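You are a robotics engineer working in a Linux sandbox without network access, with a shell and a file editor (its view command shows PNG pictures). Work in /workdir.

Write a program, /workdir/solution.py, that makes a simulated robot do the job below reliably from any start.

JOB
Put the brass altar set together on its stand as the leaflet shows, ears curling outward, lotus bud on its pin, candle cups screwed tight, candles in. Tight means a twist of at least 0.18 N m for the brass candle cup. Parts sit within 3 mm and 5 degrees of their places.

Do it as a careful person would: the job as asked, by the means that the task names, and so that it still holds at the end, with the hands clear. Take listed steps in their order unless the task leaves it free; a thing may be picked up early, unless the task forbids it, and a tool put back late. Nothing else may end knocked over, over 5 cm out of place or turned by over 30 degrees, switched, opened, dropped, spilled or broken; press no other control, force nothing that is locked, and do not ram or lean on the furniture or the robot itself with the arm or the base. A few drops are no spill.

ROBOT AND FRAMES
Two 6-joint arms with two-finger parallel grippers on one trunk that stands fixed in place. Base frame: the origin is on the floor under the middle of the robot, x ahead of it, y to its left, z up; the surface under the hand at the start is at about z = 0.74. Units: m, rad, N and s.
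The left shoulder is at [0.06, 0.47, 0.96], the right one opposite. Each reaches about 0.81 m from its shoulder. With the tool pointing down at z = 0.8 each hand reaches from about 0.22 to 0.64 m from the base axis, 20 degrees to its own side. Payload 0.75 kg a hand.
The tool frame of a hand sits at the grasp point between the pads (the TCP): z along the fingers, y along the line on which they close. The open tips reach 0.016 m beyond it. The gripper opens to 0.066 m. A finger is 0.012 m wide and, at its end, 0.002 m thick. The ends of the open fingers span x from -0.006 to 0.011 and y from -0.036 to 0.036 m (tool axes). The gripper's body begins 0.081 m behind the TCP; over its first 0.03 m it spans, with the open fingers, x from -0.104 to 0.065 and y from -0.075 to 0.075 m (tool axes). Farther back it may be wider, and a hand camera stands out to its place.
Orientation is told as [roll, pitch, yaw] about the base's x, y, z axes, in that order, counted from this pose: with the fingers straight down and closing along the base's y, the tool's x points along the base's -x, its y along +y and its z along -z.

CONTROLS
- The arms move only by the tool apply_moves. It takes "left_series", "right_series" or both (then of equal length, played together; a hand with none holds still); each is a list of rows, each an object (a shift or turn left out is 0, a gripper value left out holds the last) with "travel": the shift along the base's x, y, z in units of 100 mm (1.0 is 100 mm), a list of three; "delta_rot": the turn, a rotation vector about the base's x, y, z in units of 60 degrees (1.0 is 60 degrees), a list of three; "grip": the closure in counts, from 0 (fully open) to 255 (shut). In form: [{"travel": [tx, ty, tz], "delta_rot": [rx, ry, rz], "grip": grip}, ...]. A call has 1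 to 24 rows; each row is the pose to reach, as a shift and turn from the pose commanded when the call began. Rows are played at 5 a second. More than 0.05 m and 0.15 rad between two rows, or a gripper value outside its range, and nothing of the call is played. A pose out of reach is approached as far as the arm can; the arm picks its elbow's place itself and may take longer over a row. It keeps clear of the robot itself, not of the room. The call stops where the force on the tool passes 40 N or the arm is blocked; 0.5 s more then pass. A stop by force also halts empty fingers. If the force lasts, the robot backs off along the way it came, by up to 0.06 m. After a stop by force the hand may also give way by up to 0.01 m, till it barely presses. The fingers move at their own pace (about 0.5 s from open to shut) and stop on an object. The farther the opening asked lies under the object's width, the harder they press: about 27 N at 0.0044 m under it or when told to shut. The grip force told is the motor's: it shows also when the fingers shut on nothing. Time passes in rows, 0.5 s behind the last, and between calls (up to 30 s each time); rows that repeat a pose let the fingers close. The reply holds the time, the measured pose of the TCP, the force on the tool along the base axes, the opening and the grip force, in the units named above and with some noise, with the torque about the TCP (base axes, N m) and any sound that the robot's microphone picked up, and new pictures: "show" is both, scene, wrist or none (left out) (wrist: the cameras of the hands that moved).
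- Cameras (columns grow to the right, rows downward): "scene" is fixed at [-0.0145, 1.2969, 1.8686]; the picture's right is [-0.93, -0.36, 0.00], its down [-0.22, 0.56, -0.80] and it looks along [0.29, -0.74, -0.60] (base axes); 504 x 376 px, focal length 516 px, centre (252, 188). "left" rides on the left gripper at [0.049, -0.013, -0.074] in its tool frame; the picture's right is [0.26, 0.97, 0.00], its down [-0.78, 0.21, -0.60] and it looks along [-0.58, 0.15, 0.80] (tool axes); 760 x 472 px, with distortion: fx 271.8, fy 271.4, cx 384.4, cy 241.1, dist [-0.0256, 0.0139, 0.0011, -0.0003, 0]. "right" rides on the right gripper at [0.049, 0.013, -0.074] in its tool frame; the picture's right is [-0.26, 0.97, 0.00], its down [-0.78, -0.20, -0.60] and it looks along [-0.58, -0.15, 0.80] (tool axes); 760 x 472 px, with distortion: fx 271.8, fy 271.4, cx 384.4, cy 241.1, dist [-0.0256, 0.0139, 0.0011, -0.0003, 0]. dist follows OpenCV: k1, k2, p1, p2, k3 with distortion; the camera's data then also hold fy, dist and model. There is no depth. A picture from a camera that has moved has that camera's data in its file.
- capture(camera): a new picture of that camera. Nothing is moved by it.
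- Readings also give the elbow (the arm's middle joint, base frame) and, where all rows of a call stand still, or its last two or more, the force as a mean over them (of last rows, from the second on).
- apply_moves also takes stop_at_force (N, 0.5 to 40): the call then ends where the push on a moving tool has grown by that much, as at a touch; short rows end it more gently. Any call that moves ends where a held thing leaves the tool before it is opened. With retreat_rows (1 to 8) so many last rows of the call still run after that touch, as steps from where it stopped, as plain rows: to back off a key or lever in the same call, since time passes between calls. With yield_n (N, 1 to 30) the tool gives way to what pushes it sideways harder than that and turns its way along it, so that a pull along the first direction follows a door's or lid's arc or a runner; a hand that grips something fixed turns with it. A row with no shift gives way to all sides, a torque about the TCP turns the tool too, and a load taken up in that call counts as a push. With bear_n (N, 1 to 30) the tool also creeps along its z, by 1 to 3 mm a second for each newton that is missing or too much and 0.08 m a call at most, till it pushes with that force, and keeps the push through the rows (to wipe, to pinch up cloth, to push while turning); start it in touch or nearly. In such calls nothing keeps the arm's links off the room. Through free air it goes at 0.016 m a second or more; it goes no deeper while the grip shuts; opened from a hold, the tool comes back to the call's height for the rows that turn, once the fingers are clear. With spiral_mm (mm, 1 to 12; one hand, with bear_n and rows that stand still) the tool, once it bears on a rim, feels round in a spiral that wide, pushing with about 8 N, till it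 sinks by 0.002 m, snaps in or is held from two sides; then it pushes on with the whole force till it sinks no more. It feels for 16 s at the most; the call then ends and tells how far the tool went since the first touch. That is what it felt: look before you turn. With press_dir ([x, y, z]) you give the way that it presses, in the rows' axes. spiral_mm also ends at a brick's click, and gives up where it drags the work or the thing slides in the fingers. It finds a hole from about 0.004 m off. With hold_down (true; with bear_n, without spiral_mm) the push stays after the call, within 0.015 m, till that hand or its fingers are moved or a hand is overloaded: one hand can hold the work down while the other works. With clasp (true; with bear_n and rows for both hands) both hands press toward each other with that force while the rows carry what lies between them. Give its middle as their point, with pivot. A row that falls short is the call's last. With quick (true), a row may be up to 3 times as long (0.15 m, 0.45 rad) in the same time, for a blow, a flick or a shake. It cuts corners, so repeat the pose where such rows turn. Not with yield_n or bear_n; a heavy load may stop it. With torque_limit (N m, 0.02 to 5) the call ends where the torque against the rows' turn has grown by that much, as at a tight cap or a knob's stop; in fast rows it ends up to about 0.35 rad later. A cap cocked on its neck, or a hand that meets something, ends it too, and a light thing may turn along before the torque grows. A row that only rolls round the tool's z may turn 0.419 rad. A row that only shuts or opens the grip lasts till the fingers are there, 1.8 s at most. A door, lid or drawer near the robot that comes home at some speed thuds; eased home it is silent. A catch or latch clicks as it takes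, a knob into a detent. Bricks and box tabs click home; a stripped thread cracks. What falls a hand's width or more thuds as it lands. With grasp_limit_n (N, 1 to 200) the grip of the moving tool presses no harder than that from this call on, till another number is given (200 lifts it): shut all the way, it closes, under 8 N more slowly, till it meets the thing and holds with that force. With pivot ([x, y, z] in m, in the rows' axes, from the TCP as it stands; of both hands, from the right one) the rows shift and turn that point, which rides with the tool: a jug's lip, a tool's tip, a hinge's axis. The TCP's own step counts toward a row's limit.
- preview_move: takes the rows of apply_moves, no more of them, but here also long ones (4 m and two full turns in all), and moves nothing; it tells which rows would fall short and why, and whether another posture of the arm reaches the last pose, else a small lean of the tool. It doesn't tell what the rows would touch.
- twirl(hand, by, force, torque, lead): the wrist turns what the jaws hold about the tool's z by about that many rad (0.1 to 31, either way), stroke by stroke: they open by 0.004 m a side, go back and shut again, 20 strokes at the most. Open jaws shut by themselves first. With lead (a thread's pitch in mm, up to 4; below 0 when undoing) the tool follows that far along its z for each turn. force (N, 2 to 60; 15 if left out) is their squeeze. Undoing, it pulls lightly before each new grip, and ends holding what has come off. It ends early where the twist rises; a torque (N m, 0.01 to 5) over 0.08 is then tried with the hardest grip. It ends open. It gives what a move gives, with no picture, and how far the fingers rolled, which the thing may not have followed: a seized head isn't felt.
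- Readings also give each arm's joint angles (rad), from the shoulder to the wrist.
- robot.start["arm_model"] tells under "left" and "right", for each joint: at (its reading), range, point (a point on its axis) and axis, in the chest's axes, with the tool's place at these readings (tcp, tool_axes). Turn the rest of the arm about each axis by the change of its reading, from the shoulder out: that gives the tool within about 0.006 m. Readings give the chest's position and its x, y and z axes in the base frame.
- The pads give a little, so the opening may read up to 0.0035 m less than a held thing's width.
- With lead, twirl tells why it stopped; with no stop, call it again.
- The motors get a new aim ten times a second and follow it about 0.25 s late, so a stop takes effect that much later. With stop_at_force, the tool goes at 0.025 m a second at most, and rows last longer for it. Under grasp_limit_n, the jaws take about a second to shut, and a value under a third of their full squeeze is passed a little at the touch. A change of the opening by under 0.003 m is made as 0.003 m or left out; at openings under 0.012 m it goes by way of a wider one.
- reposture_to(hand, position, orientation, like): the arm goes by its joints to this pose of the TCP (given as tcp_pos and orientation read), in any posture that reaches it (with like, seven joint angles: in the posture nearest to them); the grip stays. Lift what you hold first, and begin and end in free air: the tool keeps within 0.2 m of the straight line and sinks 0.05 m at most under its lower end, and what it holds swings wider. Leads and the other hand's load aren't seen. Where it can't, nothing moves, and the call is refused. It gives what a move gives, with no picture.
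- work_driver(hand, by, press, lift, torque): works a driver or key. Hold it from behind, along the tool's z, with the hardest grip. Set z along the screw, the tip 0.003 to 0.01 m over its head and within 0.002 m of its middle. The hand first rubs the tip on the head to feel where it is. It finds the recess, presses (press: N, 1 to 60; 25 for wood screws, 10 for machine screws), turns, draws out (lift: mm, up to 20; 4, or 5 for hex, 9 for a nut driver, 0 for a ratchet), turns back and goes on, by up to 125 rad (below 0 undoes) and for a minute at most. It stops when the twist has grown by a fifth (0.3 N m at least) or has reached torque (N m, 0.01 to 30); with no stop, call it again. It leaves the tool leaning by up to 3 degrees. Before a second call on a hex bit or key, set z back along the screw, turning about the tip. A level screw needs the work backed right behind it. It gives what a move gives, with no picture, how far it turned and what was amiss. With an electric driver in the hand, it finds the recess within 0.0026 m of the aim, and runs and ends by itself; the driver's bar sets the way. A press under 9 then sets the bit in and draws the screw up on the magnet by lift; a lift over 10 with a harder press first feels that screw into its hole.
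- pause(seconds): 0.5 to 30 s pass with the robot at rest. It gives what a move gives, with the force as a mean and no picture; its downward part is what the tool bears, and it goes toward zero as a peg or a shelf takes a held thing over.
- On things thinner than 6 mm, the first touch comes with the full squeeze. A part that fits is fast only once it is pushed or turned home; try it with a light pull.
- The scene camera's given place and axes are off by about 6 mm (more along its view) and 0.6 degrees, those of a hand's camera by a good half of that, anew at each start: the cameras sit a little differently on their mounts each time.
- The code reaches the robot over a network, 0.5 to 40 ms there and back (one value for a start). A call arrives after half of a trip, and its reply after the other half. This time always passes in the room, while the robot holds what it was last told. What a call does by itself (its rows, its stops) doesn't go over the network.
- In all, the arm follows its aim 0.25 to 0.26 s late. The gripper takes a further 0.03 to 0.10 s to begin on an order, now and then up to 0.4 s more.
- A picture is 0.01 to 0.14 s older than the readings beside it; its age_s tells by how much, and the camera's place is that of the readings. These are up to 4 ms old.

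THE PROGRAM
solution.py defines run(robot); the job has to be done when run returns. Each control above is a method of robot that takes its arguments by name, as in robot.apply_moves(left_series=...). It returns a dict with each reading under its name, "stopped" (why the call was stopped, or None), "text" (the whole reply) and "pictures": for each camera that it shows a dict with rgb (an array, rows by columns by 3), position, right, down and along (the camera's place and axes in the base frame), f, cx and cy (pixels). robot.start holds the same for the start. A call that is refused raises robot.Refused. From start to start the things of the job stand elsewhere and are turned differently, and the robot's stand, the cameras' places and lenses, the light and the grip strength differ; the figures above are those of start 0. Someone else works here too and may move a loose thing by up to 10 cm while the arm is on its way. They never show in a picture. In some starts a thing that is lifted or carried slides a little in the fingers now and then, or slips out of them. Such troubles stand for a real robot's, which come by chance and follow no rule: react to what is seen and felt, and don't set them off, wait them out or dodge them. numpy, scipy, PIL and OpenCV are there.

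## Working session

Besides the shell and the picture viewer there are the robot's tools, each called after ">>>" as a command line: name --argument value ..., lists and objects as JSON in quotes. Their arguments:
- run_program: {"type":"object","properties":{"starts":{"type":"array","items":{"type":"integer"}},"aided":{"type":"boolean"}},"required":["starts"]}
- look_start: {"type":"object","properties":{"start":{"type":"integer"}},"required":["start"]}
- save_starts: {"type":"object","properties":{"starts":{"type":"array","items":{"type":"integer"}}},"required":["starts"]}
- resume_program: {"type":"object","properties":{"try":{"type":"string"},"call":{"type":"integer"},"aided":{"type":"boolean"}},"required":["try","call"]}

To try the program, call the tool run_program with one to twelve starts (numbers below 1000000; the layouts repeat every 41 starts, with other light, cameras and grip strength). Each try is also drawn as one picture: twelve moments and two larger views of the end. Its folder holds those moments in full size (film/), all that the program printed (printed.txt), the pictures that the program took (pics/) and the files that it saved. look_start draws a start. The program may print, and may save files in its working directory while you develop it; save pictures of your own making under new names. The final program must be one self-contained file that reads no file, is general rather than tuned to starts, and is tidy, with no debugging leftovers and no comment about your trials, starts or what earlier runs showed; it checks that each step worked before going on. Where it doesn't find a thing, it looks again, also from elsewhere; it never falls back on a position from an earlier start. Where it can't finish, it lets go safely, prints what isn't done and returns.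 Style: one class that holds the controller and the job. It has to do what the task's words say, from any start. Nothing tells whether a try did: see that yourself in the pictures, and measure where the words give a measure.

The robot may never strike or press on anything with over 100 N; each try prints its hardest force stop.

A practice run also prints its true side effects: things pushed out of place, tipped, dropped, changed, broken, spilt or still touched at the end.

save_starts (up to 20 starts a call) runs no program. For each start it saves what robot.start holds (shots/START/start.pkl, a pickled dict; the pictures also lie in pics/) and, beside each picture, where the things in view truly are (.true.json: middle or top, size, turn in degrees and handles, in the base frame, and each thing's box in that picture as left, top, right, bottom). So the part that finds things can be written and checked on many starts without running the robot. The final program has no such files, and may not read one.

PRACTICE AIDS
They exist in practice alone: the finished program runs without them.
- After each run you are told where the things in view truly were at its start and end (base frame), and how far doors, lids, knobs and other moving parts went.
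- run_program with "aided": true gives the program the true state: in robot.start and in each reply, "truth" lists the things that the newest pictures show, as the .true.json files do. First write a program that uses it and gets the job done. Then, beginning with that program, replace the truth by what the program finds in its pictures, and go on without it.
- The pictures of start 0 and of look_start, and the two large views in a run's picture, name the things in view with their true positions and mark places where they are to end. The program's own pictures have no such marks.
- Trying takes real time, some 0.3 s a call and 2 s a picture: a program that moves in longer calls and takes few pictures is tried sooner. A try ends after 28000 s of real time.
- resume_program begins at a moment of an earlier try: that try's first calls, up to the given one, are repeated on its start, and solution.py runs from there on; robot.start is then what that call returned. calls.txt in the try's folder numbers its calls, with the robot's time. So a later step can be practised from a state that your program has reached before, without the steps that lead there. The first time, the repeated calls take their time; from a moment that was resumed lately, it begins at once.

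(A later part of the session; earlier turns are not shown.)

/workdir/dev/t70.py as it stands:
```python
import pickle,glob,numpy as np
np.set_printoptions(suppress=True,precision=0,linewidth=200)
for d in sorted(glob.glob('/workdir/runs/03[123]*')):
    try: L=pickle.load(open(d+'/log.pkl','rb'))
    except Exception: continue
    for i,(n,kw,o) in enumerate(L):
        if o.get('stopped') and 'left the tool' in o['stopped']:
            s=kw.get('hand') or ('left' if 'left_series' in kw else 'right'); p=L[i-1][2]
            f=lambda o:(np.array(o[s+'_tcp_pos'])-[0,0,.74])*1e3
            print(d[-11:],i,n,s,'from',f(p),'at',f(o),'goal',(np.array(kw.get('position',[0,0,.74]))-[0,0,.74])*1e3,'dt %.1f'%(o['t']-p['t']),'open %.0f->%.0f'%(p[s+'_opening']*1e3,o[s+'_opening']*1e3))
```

>>> run_program --starts '[42,46,48,50,52,55]' --aided true

```text
start 42: the program ran to its end; ended at 260 s after 203 calls; force stops 0; side effects: none; picture: runs/034_start42/film.png
truly, at the start (base frame, m): brass bell piece middle [0.553, 0.244, 0.755], turned -31.0 degrees; brass vase piece middle [0.395, -0.309, 0.763], turned -50.0 degrees; brass drip pan middle [0.462, 0.276, 0.747], turned 14.0 degrees; brass neck piece middle [0.588, -0.033, 0.752], turned -19.0 degrees; red altar candle middle [0.245, -0.249, 0.775], turned -84.0 degrees; brass censer ear middle [0.283, -0.175, 0.748], turned -76.0 degrees; brass bell piece middle [0.575, -0.406, 0.755], turned 80.0 degrees; brass vase piece middle [0.4, 0.201, 0.763], turned -72.0 degrees; brass drip pan middle [0.492, -0.437, 0.747], turned 70.0 degrees; brass neck piece middle [0.35, -0.133, 0.752], turned 5.0 degrees; red altar candle middle [0.249, -0.293, 0.775], turned -84.0 degrees; brass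 censer ear middle [0.262, -0.412, 0.774], turned -84.0 degrees; brass censer pot middle [0.295, 0.257, 0.777], turned -76.0 degrees; brass censer lid middle [0.342, -0.045, 0.765], turned 0.0 degrees; brass lotus bud middle [0.592, -0.153, 0.758], turned 1.0 degrees; brass candle cup middle [0.316, 0.063, 0.757], turned -166.0 degrees
truly, at the end (base frame, m): brass bell piece middle [0.553, 0.244, 0.755], turned -31.0 degrees; brass vase piece middle [0.333, -0.248, 0.763], turned -50.0 degrees; brass drip pan middle [0.462, 0.276, 0.747], turned 14.0 degrees; brass neck piece middle [0.588, -0.033, 0.752], turned -19.0 degrees; red altar candle middle [0.422, -0.147, 0.797], turned -149.0 degrees; brass censer ear middle [0.283, -0.175, 0.748], turned -76.0 degrees; brass bell piece middle [0.619, -0.109, 0.757], turned 123.0 degrees; brass vase piece middle [0.4, 0.201, 0.763], turned -72.0 degrees; brass drip pan middle [0.483, -0.299, 0.747], turned 61.0 degrees; brass neck piece middle [0.323, -0.144, 0.752], turned 154.0 degrees; red altar candle middle [0.247, -0.294, 0.775], turned -83.0 degrees; brass censer ear middle [0.262, -0.412, 0.774], turned -83.0 degrees; brass censer pot middle [0.295, 0.257, 0.777], turned -76.0 degrees; brass censer lid middle [0.372, -0.031, 0.765], turned -67.0 degrees; brass lotus bud middle [0.65, -0.131, 0.758], turned 11.0 degrees; brass candle cup middle [0.232, 0.19, 0.754], turned 169.0 degrees
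 -0.2 -1.   0.1 -0.3] | stand 0.68 1.0 | at [311.7  56.4  29.6] lean 0.6 true [316.  63.] z[30. 64.] tilt 0 yaw -166.0 bad lid:0.04 neck:0.00
   ~~ #155 heard: thud
PICK bud right at [ 585.  -161.1] cost 0.1 tilt 22 head 38 -> seat [474.8 -46.9]
    grip #161 open 43.0 force 0.0
  look #163 bud sup 0.05 n87 sur 0.8 step [ 0.5  1.   0.1 -0.1  0.   0.1] | stand 0.68 1.6 | at [ 585.  -161.1    0. ] lean 0.0 true [ 650. -131.] z[ 0. 37.] tilt 0 yaw 11.0 
    grip #164 open 65.9 force 0.2








































































































































































































































































































































































































































































































































































































































































































































































































































































































































































































































































































































































































































































































































































































































































































































































































































































































































































































































































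the vase is not where it was | bell h200:d160 z17 t120 | lid h95:d11 z25 t0 | pan h181:d45 z7 t0 | neck h74:d52 z12 t180 | candle h160:d9 z57 t0,d220 z35 t0 | cup h100:d184 z14 t88 | the bud is not where it was

start 46: the program ran to its end; ended at 265 s after 208 calls; force stops 0; side effects: none; picture: runs/034_start46/film.png
truly, at the start (base frame, m): brass bell piece middle [0.595, -0.056, 0.755], turned -57.0 degrees; brass vase piece middle [0.233, -0.428, 0.763], turned -116.0 degrees; brass drip pan middle [0.589, 0.174, 0.747], turned 159.0 degrees; brass neck piece middle [0.375, 0.029, 0.752], turned 124.0 degrees; red altar candle middle [0.306, -0.351, 0.775], turned -90.0 degrees; brass censer ear middle [0.443, -0.434, 0.748], turned 12.0 degrees; brass bell piece middle [0.355, -0.248, 0.755], turned 53.0 degrees; brass vase piece middle [0.442, 0.118, 0.763], turned -107.0 degrees; brass drip pan middle [0.326, -0.619, 0.747], turned -88.0 degrees; brass neck piece middle [0.227, -0.236, 0.752], turned -105.0 degrees; red altar candle middle [0.306, -0.395, 0.775], turned -90.0 degrees; brass censer ear middle [0.307, -0.514, 0.774], turned -90.0 degrees; brass censer pot middle [0.273, -0.017, 0.777], turned -18.0 degrees; brass censer lid middle [0.317, -0.137, 0.765], turned -54.0 degrees; brass lotus bud middle [0.277, -0.252, 0.758], turned -64.0 degrees; brass candle cup middle [0.335, 0.241, 0.757], turned 36.0 degrees
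truly, at the end (base frame, m): brass bell piece middle [0.617, -0.04, 0.755], turned -57.0 degrees; brass vase piece middle [0.233, -0.428, 0.763], turned -116.0 degrees; brass drip pan middle [0.589, 0.174, 0.747], turned 159.0 degrees; brass neck piece middle [0.368, 0.245, 0.752], turned 35.0 degrees; red altar candle middle [0.305, -0.352, 0.775], turned -89.0 degrees; brass censer ear middle [0.443, -0.434, 0.748], turned 12.0 degrees; brass bell piece middle [0.355, -0.248, 0.755], turned 53.0 degrees; brass vase piece middle [0.487, 0.063, 0.763], turned -135.0 degrees; brass drip pan middle [0.398, -0.538, 0.748], turned -106.0 degrees; brass neck piece middle [0.227, -0.236, 0.752], turned -105.0 degrees; red altar candle middle [0.423, -0.379, 0.747], turned -109.0 degrees; brass censer ear middle [0.307, -0.515, 0.774], turned -89.0 degrees; brass censer pot middle [0.269, -0.019, 0.777], turned -24.0 degrees; brass censer lid middle [0.317, -0.137, 0.765], turned -54.0 degrees; brass lotus bud middle [0.264, -0.252, 0.754], turned -69.0 degrees; brass candle cup middle [0.334, 0.241, 0.757], turned 37.0 degrees
.   0.  -0.1  0. ] | stand 0.00 0.0 | at [ 305.2 -396.9    4. ] lean 0.2 true [ 306. -395.] z[ 4. 67.] tilt 0 yaw -90.0 bad pan:0.03
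  look #158 candle sup 0.74 n78 sur 0.2 step [ 0.  -0.2 -0.  -0.1 -0.1  0. ] | stand 0.00 0.0 | at [ 305.3 -397.1    4. ] lean 0.1 true [ 306. -395.] z[ 4. 67.] tilt 0 yaw -90.0 bad pan:0.01
    grip #161 open 12.4 force 12.2
  look #164 candle sup 0.75 n102 sur 0.5 step [ 0.2 -1.4  0.1 -1.7 -0.2 -0. ] | stand 0.00 0.0 | at [ 304.2 -398.6   49.5] lean 1.7 true [ 305. -395.] z[ 49. 112.] tilt 0 yaw -91.0 








































































































































































































































































































































































































































































































































































































































































































































































































































































































































































































































































































































































































































































































































































































































































































































































































































































































































































































































































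neck h100:d204 z12 t90 | cup h126:d101 z17 t0 | bud h38:d22 z14 t90 | bell h54:d16 z15 t0 | pan h90:d29 z8 t180 | vase h183:d14 z23 t0 | candle h83:d37 z7 t90

start 48: the program ran to its end; ended at 290 s after 226 calls; force stops 0; side effects: altar neck1 was dropped, not set down; altar cup0 was dropped, not set down; altar bell0 was dropped, not set down; altar pan1 was dropped, not set down; altar vase1 was dropped, not set down; picture: runs/034_start48/film.png
truly, at the start (base frame, m): brass bell piece middle [0.586, 0.255, 0.755], turned 28.0 degrees; brass vase piece middle [0.239, -0.372, 0.763], turned -105.0 degrees; brass drip pan middle [0.494, 0.291, 0.747], turned -131.0 degrees; brass neck piece middle [0.368, 0.159, 0.752], turned 95.0 degrees; red altar candle middle [0.371, -0.291, 0.775], turned -102.0 degrees; brass censer ear middle [0.273, -0.202, 0.748], turned -20.0 degrees; brass bell piece middle [0.447, -0.43, 0.755], turned -74.0 degrees; brass vase piece middle [0.406, 0.264, 0.763], turned -108.0 degrees; brass drip pan middle [0.52, -0.302, 0.747], turned 58.0 degrees; brass neck piece middle [0.244, -0.094, 0.752], turned -145.0 degrees; red altar candle middle [0.361, -0.334, 0.775], turned -102.0 degrees; brass censer ear middle [0.336, -0.451, 0.774], turned -102.0 degrees; brass censer pot middle [0.286, 0.147, 0.777], turned -109.0 degrees; brass censer lid middle [0.327, -0.076, 0.765], turned -97.0 degrees; brass lotus bud middle [0.337, -0.18, 0.758], turned -113.0 degrees; brass candle cup middle [0.389, 0.329, 0.757], turned -55.0 degrees
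truly, at the end (base frame, m): brass bell piece middle [0.48, 0.095, 0.791], turned 11.0 degrees; brass vase piece middle [0.239, -0.372, 0.763], turned -105.0 degrees; brass drip pan middle [0.494, 0.291, 0.747], turned -131.0 degrees; brass neck piece middle [0.368, 0.159, 0.752], turned 95.0 degrees; red altar candle middle [0.369, -0.291, 0.775], turned -102.0 degrees; brass censer ear middle [0.273, -0.202, 0.748], turned -20.0 degrees; brass bell piece middle [0.447, -0.43, 0.755], turned -74.0 degrees; brass vase piece middle [0.429, 0.163, 0.765], turned 107.0 degrees; brass drip pan middle [0.632, -0.359, 0.747], turned -135.0 degrees; brass neck piece middle [0.373, -0.18, 0.752], turned 150.0 degrees; red altar candle middle [0.481, -0.266, 0.747], turned 178.0 degrees; brass censer ear middle [0.335, -0.451, 0.774], turned -102.0 degrees; brass censer pot middle [0.286, 0.147, 0.777], turned -109.0 degrees; brass censer lid middle [0.354, -0.046, 0.756], turned -87.0 degrees; brass lotus bud middle [0.3, -0.199, 0.754], turned -57.0 degrees; brass candle cup middle [0.466, 0.193, 0.754], turned 32.0 degrees
.3 true [ 361. -334.] z[ 4. 67.] tilt 0 yaw -102.0 
  look #177 candle sup 0.70 n69 sur 0.2 step [-0.1 -0.  -0.  -0.1 -0.1  0.1] | stand  | at [ 361.9 -336.7    4.1] lean 0.3 true [ 361. -334.] z[ 4. 67.] tilt 0 yaw -102.0 bad neck:0.00
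    grip #180 open 12.2 force 12.3
  look #183 candle sup 0.70 n75 sur 0.7 step [ 1.   1.3  0.2  1.  -0.8  0.1] | stand  | at [ 363.9 -335.2   48.6] lean 0.8 true [ 362. -334.] z[ 48. 111.] tilt 0 yaw -102.0 bad pan:0.00 neck:0.00
   ~~ #186 heard: thud








































































































































































































































































































































































































































































































































































































































































































































































































































































































































































































































































































































































































































































































































































































































































































































































































































































































































































































































































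lid h78:d62 z16 t120 | bud h100:d170 z14 t90 | pan h183:d207 z7 t0 | vase h184:d23 z25 t156 | neck h183:d46 z12 t0 | cup h190:d11 z14 t88,d177 z17 t0 | bell h208:d6 z51 t0 | candle h167:d133 z35 t0,d41 z7 t90

start 50: the program ran to its end; ended at 295 s after 231 calls; force stops 0; side effects: none; picture: runs/034_start50/film.png
truly, at the start (base frame, m): brass bell piece middle [0.506, 0.26, 0.755], turned 4.0 degrees; brass vase piece middle [0.249, -0.157, 0.763], turned -76.0 degrees; brass drip pan middle [0.522, 0.342, 0.747], turned -120.0 degrees; brass neck piece middle [0.597, 0.203, 0.752], turned 149.0 degrees; red altar candle middle [0.364, -0.232, 0.775], turned -96.0 degrees; brass censer ear middle [0.566, -0.222, 0.748], turned -161.0 degrees; brass bell piece middle [0.311, -0.483, 0.755], turned 166.0 degrees; brass vase piece middle [0.42, 0.268, 0.763], turned -46.0 degrees; brass drip pan middle [0.615, -0.364, 0.747], turned 30.0 degrees; brass neck piece middle [0.592, -0.076, 0.752], turned 60.0 degrees; red altar candle middle [0.359, -0.276, 0.775], turned -96.0 degrees; brass censer ear middle [0.347, -0.394, 0.774], turned -96.0 degrees; brass censer pot middle [0.301, 0.25, 0.777], turned -156.0 degrees; brass censer lid middle [0.315, -0.049, 0.765], turned 48.0 degrees; brass lotus bud middle [0.544, -0.291, 0.758], turned -5.0 degrees; brass candle cup middle [0.642, 0.376, 0.757], turned 159.0 degrees
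truly, at the end (base frame, m): brass bell piece middle [0.508, 0.26, 0.755], turned 4.0 degrees; brass vase piece middle [0.263, -0.161, 0.757], turned -69.0 degrees; brass drip pan middle [0.457, 0.249, 0.747], turned -159.0 degrees; brass neck piece middle [0.632, 0.196, 0.752], turned 82.0 degrees; red altar candle middle [0.441, -0.068, 0.797], turned -104.0 degrees; brass censer ear middle [0.566, -0.222, 0.748], turned -162.0 degrees; brass bell piece middle [0.474, -0.282, 0.755], turned 76.0 degrees; brass vase piece middle [0.418, 0.271, 0.763], turned -43.0 degrees; brass drip pan middle [0.615, -0.364, 0.747], turned 30.0 degrees; brass neck piece middle [0.592, -0.076, 0.752], turned 60.0 degrees; red altar candle middle [0.405, -0.192, 0.8], turned -99.0 degrees; brass censer ear middle [0.409, -0.307, 0.777], turned -87.0 degrees; brass censer pot middle [0.301, 0.25, 0.777], turned -156.0 degrees; brass censer lid middle [0.315, -0.049, 0.765], turned 48.0 degrees; brass lotus bud middle [0.682, -0.11, 0.754], turned -9.0 degrees; brass candle cup middle [0.642, 0.376, 0.757], turned 159.0 degrees
sur 0.3 step [-0.2 -0.1 -0.1 -0.1 -0.1  0.1] | stand 0.61 0.8 | at [295.2  37.3  -0. ] lean 0.0 true [295.  39.] z[ 0. 34.] tilt 0 yaw 89.0 
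  look #183 cup sup 0.53 n214 sur 0.8 step [ 0.  -0.2 -0.1 -0.3 -0.2  0.3] | stand 0.62 1.1 | at [295.1  37.2  -0. ] lean 0.0 true [295.  39.] z[ 0. 34.] tilt 0 yaw 89.0 
    grip #186 open 26.2 force 26.0
  look #189 cup sup 0.61 n149 sur 1.4 step [ 1.5 -1.3 -0.7 -1.1 -1.1 -0.2] | stand 0.59 0.6 | at [296.9  35.3  30.1] lean 1.4 true [295.  39.] z[31. 65.] tilt 0 yaw 89.0 








































































































































































































































































































































































































































































































































































































































































































































































































































































































































































































































































































































































































































































































































































































































































































































































































































































































































































































































































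pan h183:d37 z7 t0 | bud h58:d145 z14 t90 | vase h47:d19 z17 t90 | neck h140:d29 z12 t90 | candle h152:d2 z58 t0,d183 z17 t0 | ear h73:d25 z37 t13 | bell h218:d102 z15 t0 | cup h55:

start 52: the program ran to its end; ended at 271 s after 218 calls; force stops 0; side effects: altar neck0 on the floor; picture: runs/034_start52/film.png
truly, at the start (base frame, m): brass bell piece middle [0.528, 0.144, 0.755], turned 92.0 degrees; brass vase piece middle [0.372, -0.19, 0.763], turned -126.0 degrees; brass drip pan middle [0.279, 0.228, 0.747], turned -116.0 degrees; brass neck piece middle [0.243, 0.141, 0.752], turned -152.0 degrees; red altar candle middle [0.316, -0.327, 0.775], turned -87.0 degrees; brass censer ear middle [0.435, -0.372, 0.748], turned 90.0 degrees; brass bell piece middle [0.235, -0.329, 0.755], turned -118.0 degrees; brass vase piece middle [0.289, 0.048, 0.763], turned -176.0 degrees; brass drip pan middle [0.488, -0.469, 0.747], turned -29.0 degrees; brass neck piece middle [0.4, -0.434, 0.752], turned 52.0 degrees; red altar candle middle [0.319, -0.371, 0.775], turned -87.0 degrees; brass censer ear middle [0.325, -0.49, 0.774], turned -87.0 degrees; brass censer pot middle [0.363, 0.053, 0.777], turned -87.0 degrees; brass censer lid middle [0.293, -0.063, 0.765], turned -19.0 degrees; brass lotus bud middle [0.301, -0.206, 0.758], turned 58.0 degrees; brass candle cup middle [0.426, 0.331, 0.757], turned -115.0 degrees
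truly, at the end (base frame, m): brass bell piece middle [0.476, 0.128, 0.755], turned 128.0 degrees; brass vase piece middle [0.372, -0.19, 0.763], turned -126.0 degrees; brass drip pan middle [0.398, 0.055, 0.76], turned -92.0 degrees; red altar candle middle [0.438, -0.181, 0.797], turned -99.0 degrees; brass censer ear middle [0.435, -0.372, 0.748], turned 90.0 degrees; brass bell piece middle [0.235, -0.329, 0.755], turned -118.0 degrees; brass vase piece middle [0.238, 0.027, 0.757], turned 141.0 degrees; brass drip pan middle [0.488, -0.469, 0.747], turned -29.0 degrees; brass neck piece middle [0.4, -0.434, 0.752], turned 52.0 degrees; red altar candle middle [0.318, -0.371, 0.775], turned -87.0 degrees; brass censer ear middle [0.325, -0.49, 0.774], turned -87.0 degrees; brass censer pot middle [0.362, 0.052, 0.777], turned -88.0 degrees; brass censer lid middle [0.281, -0.072, 0.765], turned -30.0 degrees; brass lotus bud middle [0.304, -0.154, 0.754], turned 144.0 degrees; brass candle cup middle [0.426, 0.331, 0.757], turned -115.0 degrees; brass candle cup middle [0.389, 0.301, 0.757], turned 6.0 degrees
0. ] lean 0.0 true [278. 228.] z[ 0. 15.] tilt 0 yaw -115.0 bad vase:0.15 neck:0.00
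  look #167 pan sup 0.63 n386 sur 0.7 step [-0.3  0.   0.2 -0.2 -0.1  0.2] | stand  | at [273.8 226.9   0. ] lean 0.0 true [278. 228.] z[ 0. 15.] tilt 0 yaw -115.0 bad vase:0.12 neck:0.00
    grip #172 open 57.2 force 33.3
  look #175 pan sup 0.69 n406 sur 0.5 step [ 0.2  0.8  0.2  0.3 -0.   0.1] | stand  | at [274.5 228.7  31.5] lean 0.6 true [279. 229.] z[31. 47.] tilt 1 yaw -114.0 bad vase:0.11
   ~~ #178 heard: thud








































































































































































































































































































































































































































































































































































































































































































































































































































































































































































































































































































































































































































































































































































































































































































































































































































































































































































































































































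vase h42:d43 z17 t75 | the cup is not where it was | the lid has slipped | bud h116:d42 z14 t90 | candle h165:d8 z58 t0 | bell h240:d2 z15 t0 | neck h138:d181 z-728 t90 | pan h186:d14 z20 t42

start 55: the program ran to its end; ended at 282 s after 221 calls; force stops 0; side effects: altar cup0 was dropped, not set down; altar pan0 was dropped, not set down; altar vase0 was dropped, not set down; altar bud was dropped, not set down; altar bell1 was dropped, not set down; picture: runs/034_start55/film.png
truly, at the start (base frame, m): brass bell piece middle [0.649, 0.251, 0.755], turned 127.0 degrees; brass vase piece middle [0.636, -0.053, 0.763], turned 125.0 degrees; brass drip pan middle [0.462, 0.313, 0.747], turned 148.0 degrees; brass neck piece middle [0.486, 0.176, 0.752], turned 9.0 degrees; red altar candle middle [0.314, -0.298, 0.775], turned -65.0 degrees; brass censer ear middle [0.325, -0.22, 0.748], turned 56.0 degrees; brass bell piece middle [0.609, -0.51, 0.755], turned -16.0 degrees; brass vase piece middle [0.364, 0.237, 0.763], turned 163.0 degrees; brass drip pan middle [0.482, -0.444, 0.747], turned -2.0 degrees; brass neck piece middle [0.421, -0.184, 0.752], turned 85.0 degrees; red altar candle middle [0.333, -0.337, 0.775], turned -65.0 degrees; brass censer ear middle [0.383, -0.446, 0.774], turned -65.0 degrees; brass censer pot middle [0.358, 0.086, 0.777], turned -101.0 degrees; brass censer lid middle [0.352, -0.069, 0.765], turned -148.0 degrees; brass lotus bud middle [0.504, -0.265, 0.758], turned 133.0 degrees; brass candle cup middle [0.275, 0.069, 0.757], turned -135.0 degrees
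truly, at the end (base frame, m): 
#168 bud sup 0.53 n94 sur 2.1 step [-0.5 -1.7  1.1 -0.4  0.2 -0.5] | stand 0.52 1.5 | at [ 506.1 -268.2    0. ] lean 0.0  bad vase:0.18 neck:0.00
  look #170 bud sup 0.51 n118 sur 2.0 step [-1.  -0.9  0.9 -0.3 -0.   0.7] | stand 0.50 1.0 | at [ 505.2 -268.9    0.1] lean 0.0  bad vase:0.14 neck:0.00
    grip #173 open 26.1 force 32.9
  look #176 bud sup 0.64 n111 sur 1.2 step [-0.2  0.5  0.3  0.9 -1.5  0. ] | stand 0.58 0.6 | at [ 505.2 -268.9   30.9] lean 1.4  bad lid:0.14 vase:0.15 neck:0.00
   ~~ #180 heard: thud








































































































































































































































































































































































































































































































































































































































































































































































































































































































































































































































































































































































































































































































































































































































































































































































































































































































































































































































































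the lid has slipped | the neck is not where it was | bell h229:d4 z51 t0 | pan h182:d120 z7 t0 | vase h158:d43 z23 t0 | candle h148:d204 z35 t0,d46 z7 t90 | cup h188: | bud h141:
```

```bash
cd /workdir && for r in 52 55 42 48; do echo == $r; grep -v '^$' runs/034_start$r/printed.txt | grep -A8 'PICK lid' | cut -c1-200; done; grep -v '^$' runs/034_start55/printed.txt | grep -A3 'PICK neck' | cut -c1-220;  grep -v '^$' runs/034_start42/printed.txt | grep -A3 'PICK vase' | cut -c1-220; ls -la dev/drop
```

```text
== 52
PICK lid right at [285.6 -64.5] cost 0.3 tilt 22 head 101 -> seat [472.5 -92. ]
    grip #70 open 38.0 force 0.1
  look #72 lid sup 0.69 n207 sur 1.0 step [0.3 0.5 0.5 0.  0.1 0.1] | stand 0.68 2.0 | at [286.  -63.9   0.1] lean 0.0 true [293. -63.] z[ 0. 50.] tilt 0 yaw -19.0 bad vase:0.00
  look #74 lid sup 0.70 n240 sur 1.3 step [-0.1 -0.3  0.5  0.  -0.1 -0. ] | stand 0.67 1.2 | at [285.8 -64.2   0.1] lean 0.0 true [293. -63.] z[ 0. 50.] tilt 0 yaw -19.0 bad vase:0.00
    grip #77 open 20.5 force 33.0
  look #80 lid sup 0.69 n230 sur 0.4 step [-0.   0.2  0.  -0.3 -0.3 -0. ] | stand 0.68 0.6 | at [286.6 -65.   31.4] lean 0.7 true [294. -64.] z[31. 82.] tilt 0 yaw -18.0 bad vase:0.00
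   !! #81 stopped (right hand): the held thing left the tool; the commanded pose is now the measured one []
    grip #82 open 65.5 force 0.1
PICK bud right at [ 293.3 -207. ] cost 0.5 tilt 12 head -15 -> seat [472.5 -92. ]
== 55
PICK lid right at [355.2 -72. ] cost 0.4 tilt 30 head -13 -> seat [532.1 -42.1]
    grip #44 open 38.0 force 0.1
  look #46 lid sup 0.73 n203 sur 0.4 step [-0.1  0.   0.1 -0.   0.1  0.1] | stand 0.71 1.8 | at [355.1 -72.    0. ] lean 0.0 true [352. -69.] z[ 0. 50.] tilt 0 yaw -148.0 
  look #48 lid sup 0.70 n249 sur 1.5 step [-0.5 -0.3  0.5 -0.   0.1 -0. ] | stand 0.70 1.0 | at [354.8 -72.2   0.1] lean 0.0 true [352. -69.] z[ 0. 50.] tilt 0 yaw -148.0 
    grip #53 open 20.4 force 32.6
  look #56 lid sup 0.72 n230 sur 0.4 step [ 0.5 -0.2  0.5 -0.1 -0.2 -0.1] | stand 0.68 1.3 | at [354.  -73.5  31.7] lean 0.1 true [352. -71.] z[31. 82.] tilt 0 yaw -149.0 
   !! #57 stopped (right hand): the held thing left the tool; the commanded pose is now the measured one []
    grip #58 open 65.9 force 0.0
PICK neck right at [ 424.3 -185.8] cost 0.4 tilt 12 head 38 -> seat [ 532.7 -177.2]
== 42
PICK lid right at [337.  -49.3] cost 0.3 tilt 22 head 104 -> seat [474.9 -46.9]
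    grip #70 open 37.9 force 0.0
  look #72 lid sup 0.70 n198 sur 0.8 step [ 0.5  0.8 -0.   0.1 -0.   0.3] | stand 0.58 3.5 | at [337.5 -48.6   0. ] lean 0.0 true [342. -45.] z[ 0. 50.] tilt 0 yaw 0.0 
  look #74 lid sup 0.68 n224 sur 0.5 step [-0.1 -0.1 -0.   0.1  0.  -0.1] | stand 0.55 2.7 | at [337.6 -48.8   0. ] lean 0.0 true [342. -45.] z[ 0. 50.] tilt 0 yaw 0.0 
    grip #78 open 20.3 force 33.2
  look #81 lid sup 0.67 n224 sur 0.7 step [ 0.   0.2  0.4 -0.4 -0.5 -0.3] | stand 0.60 2.5 | at [337.1 -48.9  29.6] lean 0.6 true [341. -45.] z[29. 80.] tilt 0 yaw 0.0 
PICK pan right at [ 481.7 -443.7] cost 0.4 tilt 12 head 44 -> seat [ 472.8 -182. ]
    grip #89 open 65.6 force 0.1
  look #91 pan sup 0.59 n336 sur 0.9 step [-0.3  0.4  0.7  0.2 -0.1 -0. ] | stand  | at [ 481.4 -443.5    0.1] lean 0.1 true [ 492. -437.] z[ 0. 15.] tilt 0 yaw 70.0 bad bell:0.00 vase:0.00
== 48
PICK lid right at [328.3 -78.2] cost 0.2 tilt 22 head 23 -> seat [481.2 -42.6]
    grip #43 open 38.1 force 0.0
  look #45 lid sup 0.72 n198 sur 1.7 step [-0.1 -0.6  0.7 -0.1  0.2  0.2] | stand 0.69 1.4 | at [328.4 -78.8   0. ] lean 0.1 true [327. -76.] z[ 0. 50.] tilt 0 yaw -97.0 bad holder:0.34 cup:0.30
  look #47 lid sup 0.68 n234 sur 1.6 step [-0.1 -0.2  0.6 -0.1  0.1 -0. ] | stand 0.65 2.2 | at [328.3 -79.1   0. ] lean 0.1 true [327. -76.] z[ 0. 50.] tilt 0 yaw -97.0 bad cup:0.22
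    grip #50 open 20.4 force 32.3
  look #53 lid sup 0.69 n224 sur 0.5 step [ 0.5  0.4  0.5  0.2 -0.1 -0.1] | stand 0.70 1.0 | at [328.3 -78.3  30.8] lean 0.1 true [327. -75.] z[30. 81.] tilt 0 yaw -97.0 
PICK bud right at [ 338.1 -182.1] cost 0.4 tilt 22 head -2 -> seat [481.3 -42.7]
    grip #60 open 42.8 force 0.1
  look #62 bud sup 0.59 n88 sur 1.1 step [-1.  -0.2  0.4 -0.1  0.1 -0.8] | stand 0.58 2.0 | at [ 337.3 -182.3    0. ] lean 0.0 true [ 337. -180.] z[ 0. 37.] tilt 0 yaw -113.0 bad holder:0.34 lid:0.07
PICK neck right at [ 424.3 -185.8] cost 0.4 tilt 12 head 38 -> seat [ 532.7 -177.2]
    grip #61 open 39.9 force 0.1
  look #63 neck sup 0.00 n173 sur 0.0 step [-0.  0. -0. -0. -0.  0.] | stand 0.71 1.3 | at [ 424.3 -185.8   -0. ] lean 0.0 true [ 353. -148.] z[ 0. 24.] tilt 0 yaw 86.0 bad lid:0.01
    grip #64 open 65.9 force 0.0
PICK vase right at [ 386.  -313.9] cost 0.5 tilt 12 head -31 -> seat [ 472.9 -181.8]
    grip #44 open 49.9 force 0.1
  look #46 vase sup 0.00 n156 sur 0.0 step [-0.  0. -0. -0. -0.  0.] | stand 0.62 3.4 | at [ 386.1 -313.9    0. ] lean 0.0 true [ 333. -248.] z[ 0. 45.] tilt 0 yaw -50.0 
    grip #47 open 65.9 force 0.0
total 79472
drwxr-xr-x 2 agent agent     4096 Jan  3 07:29 .
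drwxr-xr-x 6 agent agent     4096 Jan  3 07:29 ..
-rw-r--r-- 1 agent agent 14279613 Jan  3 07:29 61343.pkl
-rw-r--r-- 1 agent agent 12053222 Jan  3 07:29 61345.pkl
-rw-r--r-- 1 agent agent 13100487 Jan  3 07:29 61350.pkl
-rw-r--r-- 1 agent agent 14677886 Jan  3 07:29 61366.pkl
-rw-r--r-- 1 agent agent 13804000 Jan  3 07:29 61380.pkl
-rw-r--r-- 1 agent agent 13439078 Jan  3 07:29 61392.pkl
```

```bash
cd /workdir && sed -n '80,83p' runs/034_start52/calls.txt | cut -c1-330; sed -n '56,59p' runs/034_start55/calls.txt | cut -c1-330; for r in 42 46 48 50 52 55; do echo $r $(grep -c thud runs/034_start$r/printed.txt) $(grep 'grip' runs/034_start$r/printed.txt | awk '$6>5{printf "%s/%s ",$4,$6}'); done; grep -v '^$' runs/034_start55/printed.txt | grep -n 'true' | tail -1 | cut -c1-200; grep -B1 -A1 'PICK lid' runs/03[23]*/printed.txt | grep PICK | cut -c1-150
```

```text
80 105.2 s apply_moves
81 107.2 s reposture_to
82 108.5 s apply_moves
83 111.2 s reposture_to
56 74.5 s apply_moves
57 76.6 s reposture_to
58 78.4 s apply_moves
59 80.7 s reposture_to
42 4 45.0/32.6 20.3/33.2 57.1/33.4 22.7/32.5 12.3/11.8 26.2/33.3
46 3 22.3/33.7 26.6/33.0 26.2/32.8 44.8/33.2 57.4/33.3 32.9/33.4 12.4/12.2
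48 5 20.4/32.3 26.2/32.0 57.1/31.4 33.0/32.4 22.8/31.9 26.5/31.8 44.9/31.3 12.2/12.3
50 4 57.0/25.8 26.2/26.1 33.2/26.0 23.0/26.3 12.4/14.0 15.4/26.1 45.1/26.4 26.2/26.0
52 6 33.3/33.2 20.5/33.0 26.0/33.3 12.2/11.6 45.2/33.5 22.6/33.2 57.2/33.3
55 5 20.4/32.6 45.2/32.8 57.2/33.0 33.3/33.3 12.1/11.6 26.6/33.3 26.1/32.9
46:  look #156 cup sup 0.61 n153 sur 2.0 step [ 2.5 -1.8 -1.  -0.6 -1.2 -0.3] | stand 0.52 1.1 | at [280.1  62.7  30.6] lean 1.4 true [276.  67.] z[32. 66.] tilt 0 yaw -135.0 bad lid:0.10
runs/033_start13/printed.txt:PICK lid right at [362.1 -57.1] cost 0.2 tilt 22 head 33 -> seat [478.9 -43.1]
```

View /workdir/runs/034_start55/film.png

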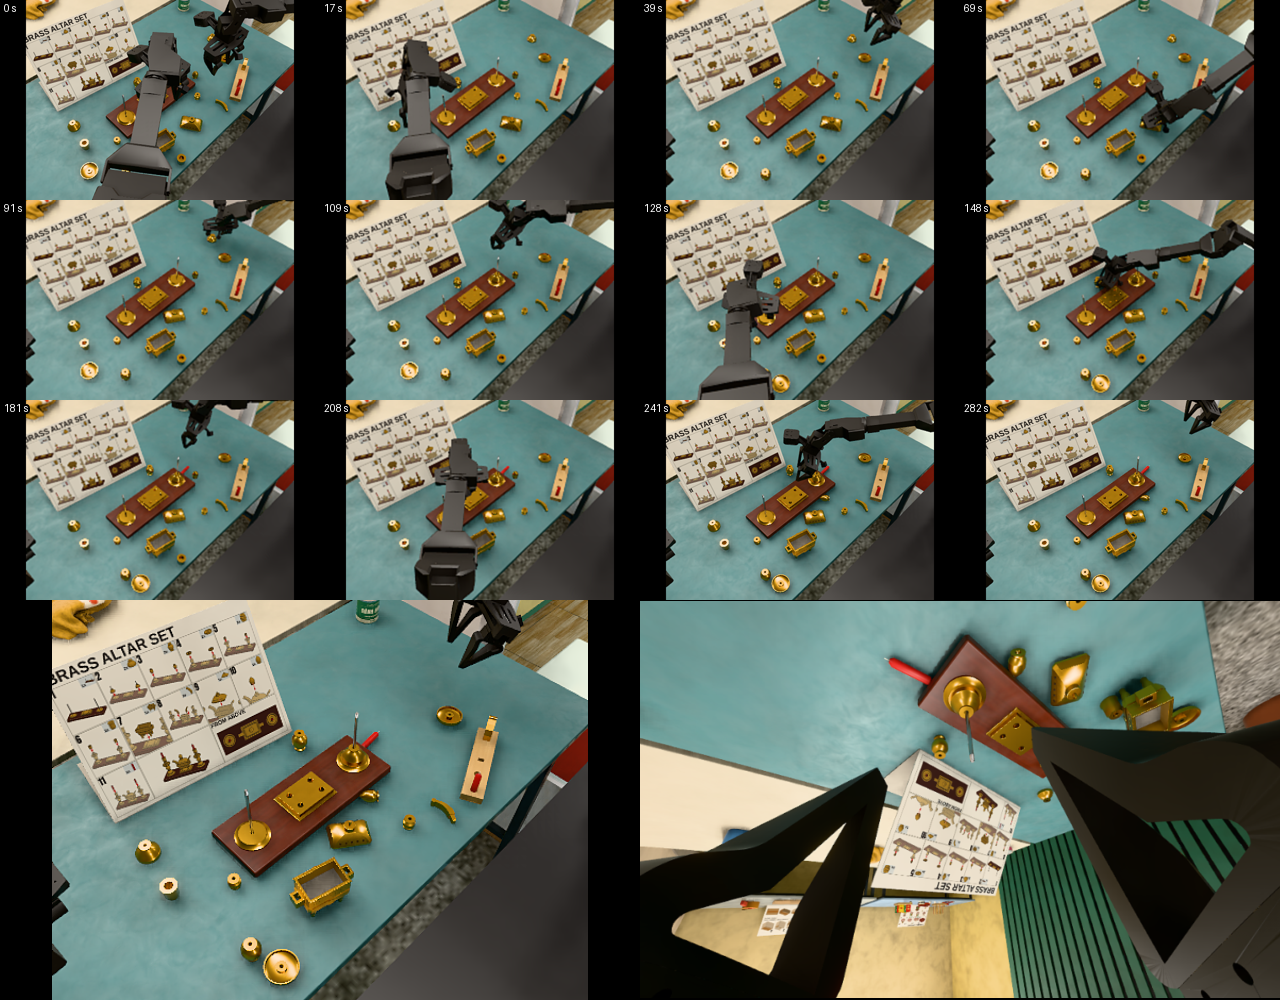

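```bash
cd /workdir && sed -i "s#03\[123\]\*#'+__import__('sys').argv[1]+'*#" dev/t70.py && python3 dev/t70.py 034; ls runs/034_start55 runs/034_start55/pics | head -40 | tr '\n' ' '; cat runs/034_start55/pics/$(ls runs/034_start55/pics | grep json | sed -n 24p) | tr -d ' \n' | cut -c1-300
```

```text
runs/034_start55: calls.txt film film.png pics printed.txt solution.py  runs/034_start55/pics: 000_left.json 000_left.png 000_right.json 000_right.png 000_scene.json 000_scene.png 001_left.json 001_left.png 002_right.json 002_right.png 007_left.json 007_left.png 009_left.json 009_left.png 011_left.json 011_left.png 014_left.json 014_left.png 016_left.json 016_left.png 019_left.json 019_left.png 022_left.json 022_left.png 024_left.json 024_left.png 028_right.json 028_right.png 030_right.json 030_right.png 033_right.json {"position":[0.273,-0.0473,0.851],"right":[0.4625,0.8827,0.0833],"down":[0.3387,-0.2627,0.9035],"along":[0.8194,-0.3897,-0.4204],"f":271.8,"cx":384.4,"cy":241.1,"fy":271.4,"dist":[-0.0256,0.0139,0.0011,-0.0003,0],"model":"radial","age_s":0.054}
```

```bash
cd /workdir && python3 -c "
import cv2,numpy as np
ims=[cv2.resize(cv2.imread(f)[60:400,200:560][::-1,::-1],None,fx=1.4,fy=1.4,interpolation=cv2.INTER_CUBIC) for f in ('runs/034_start55/pics/056_right.png','runs/034_start52/pics/080_right.png')]
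cv2.imwrite('dev/v/a.png',np.hstack(ims))"
```

```text
[ WARN:0@0.024] global loadsave.cpp:275 findDecoder imread_('runs/034_start52/pics/080_right.png'): can't open/read file: check file path/integrity
Traceback (most recent call last):
  File "<string>", line 3, in <module>
    ims=[cv2.resize(cv2.imread(f)[60:400,200:560][::-1,::-1],None,fx=1.4,fy=1.4,interpolation=cv2.INTER_CUBIC) for f in ('runs/034_start55/pics/056_right.png','runs/034_start52/pics/080_right.png')]
                    ~~~~~~~~~~~~~^^^^^^^^^^^^^^^^
TypeError: 'NoneType' object is not subscriptable
```

```bash
cd /workdir && for r in runs/034*; do echo $r $(ls $r/pics 2>/dev/null| wc -l) $(ls $r/pics | tail -1); done; python3 -c "
import cv2,numpy as np
ims=[cv2.resize(cv2.imread(f)[60:400,200:560][::-1,::-1],None,fx=1.4,fy=1.4,interpolation=cv2.INTER_CUBIC) for f in ('runs/034_start55/pics/056_right.png',)]
cv2.imwrite('dev/v/a.png',np.hstack(ims))"; ls runs/034_start52/pics | grep png | tr '\n' ' '
```

```text
runs/034_start42 132 233_right.png
runs/034_start46 136 235_right.png
runs/034_start48 144 256_right.png
runs/034_start50 144 261_right.png
runs/034_start52 136 246_right.png
runs/034_start55 136 251_right.png
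000_left.png 000_right.png 000_scene.png 001_left.png 002_right.png 005_left.png 008_left.png 010_left.png 012_left.png 015_left.png 018_left.png 021_left.png 023_left.png 027_right.png 029_right.png 031_right.png 034_right.png 036_right.png 039_right.png 042_right.png 044_right.png 045_scene.png 054_left.png 057_left.png 064_left.png 069_scene.png 075_left.png 084_right.png 087_right.png 094_right.png 104_right.png 107_right.png 114_right.png 120_scene.png 125_right.png 128_right.png 134_right.png 140_scene.png 146_left.png 149_left.png 155_left.png 161_scene.png 167_left.png 169_left.png 178_left.png 184_scene.png 189_left.png 191_left.png 200_left.png 206_scene.png 207_left.png 208_right.png 211_left.png 213_left.png 215_left.png 217_left.png 219_left.png 223_left.png 225_left.png 227_left.png 230_right.png 232_right.png 235_right.png 237_right.png 239_right.png 242_right.png 244_right.png 246_right.png 
```

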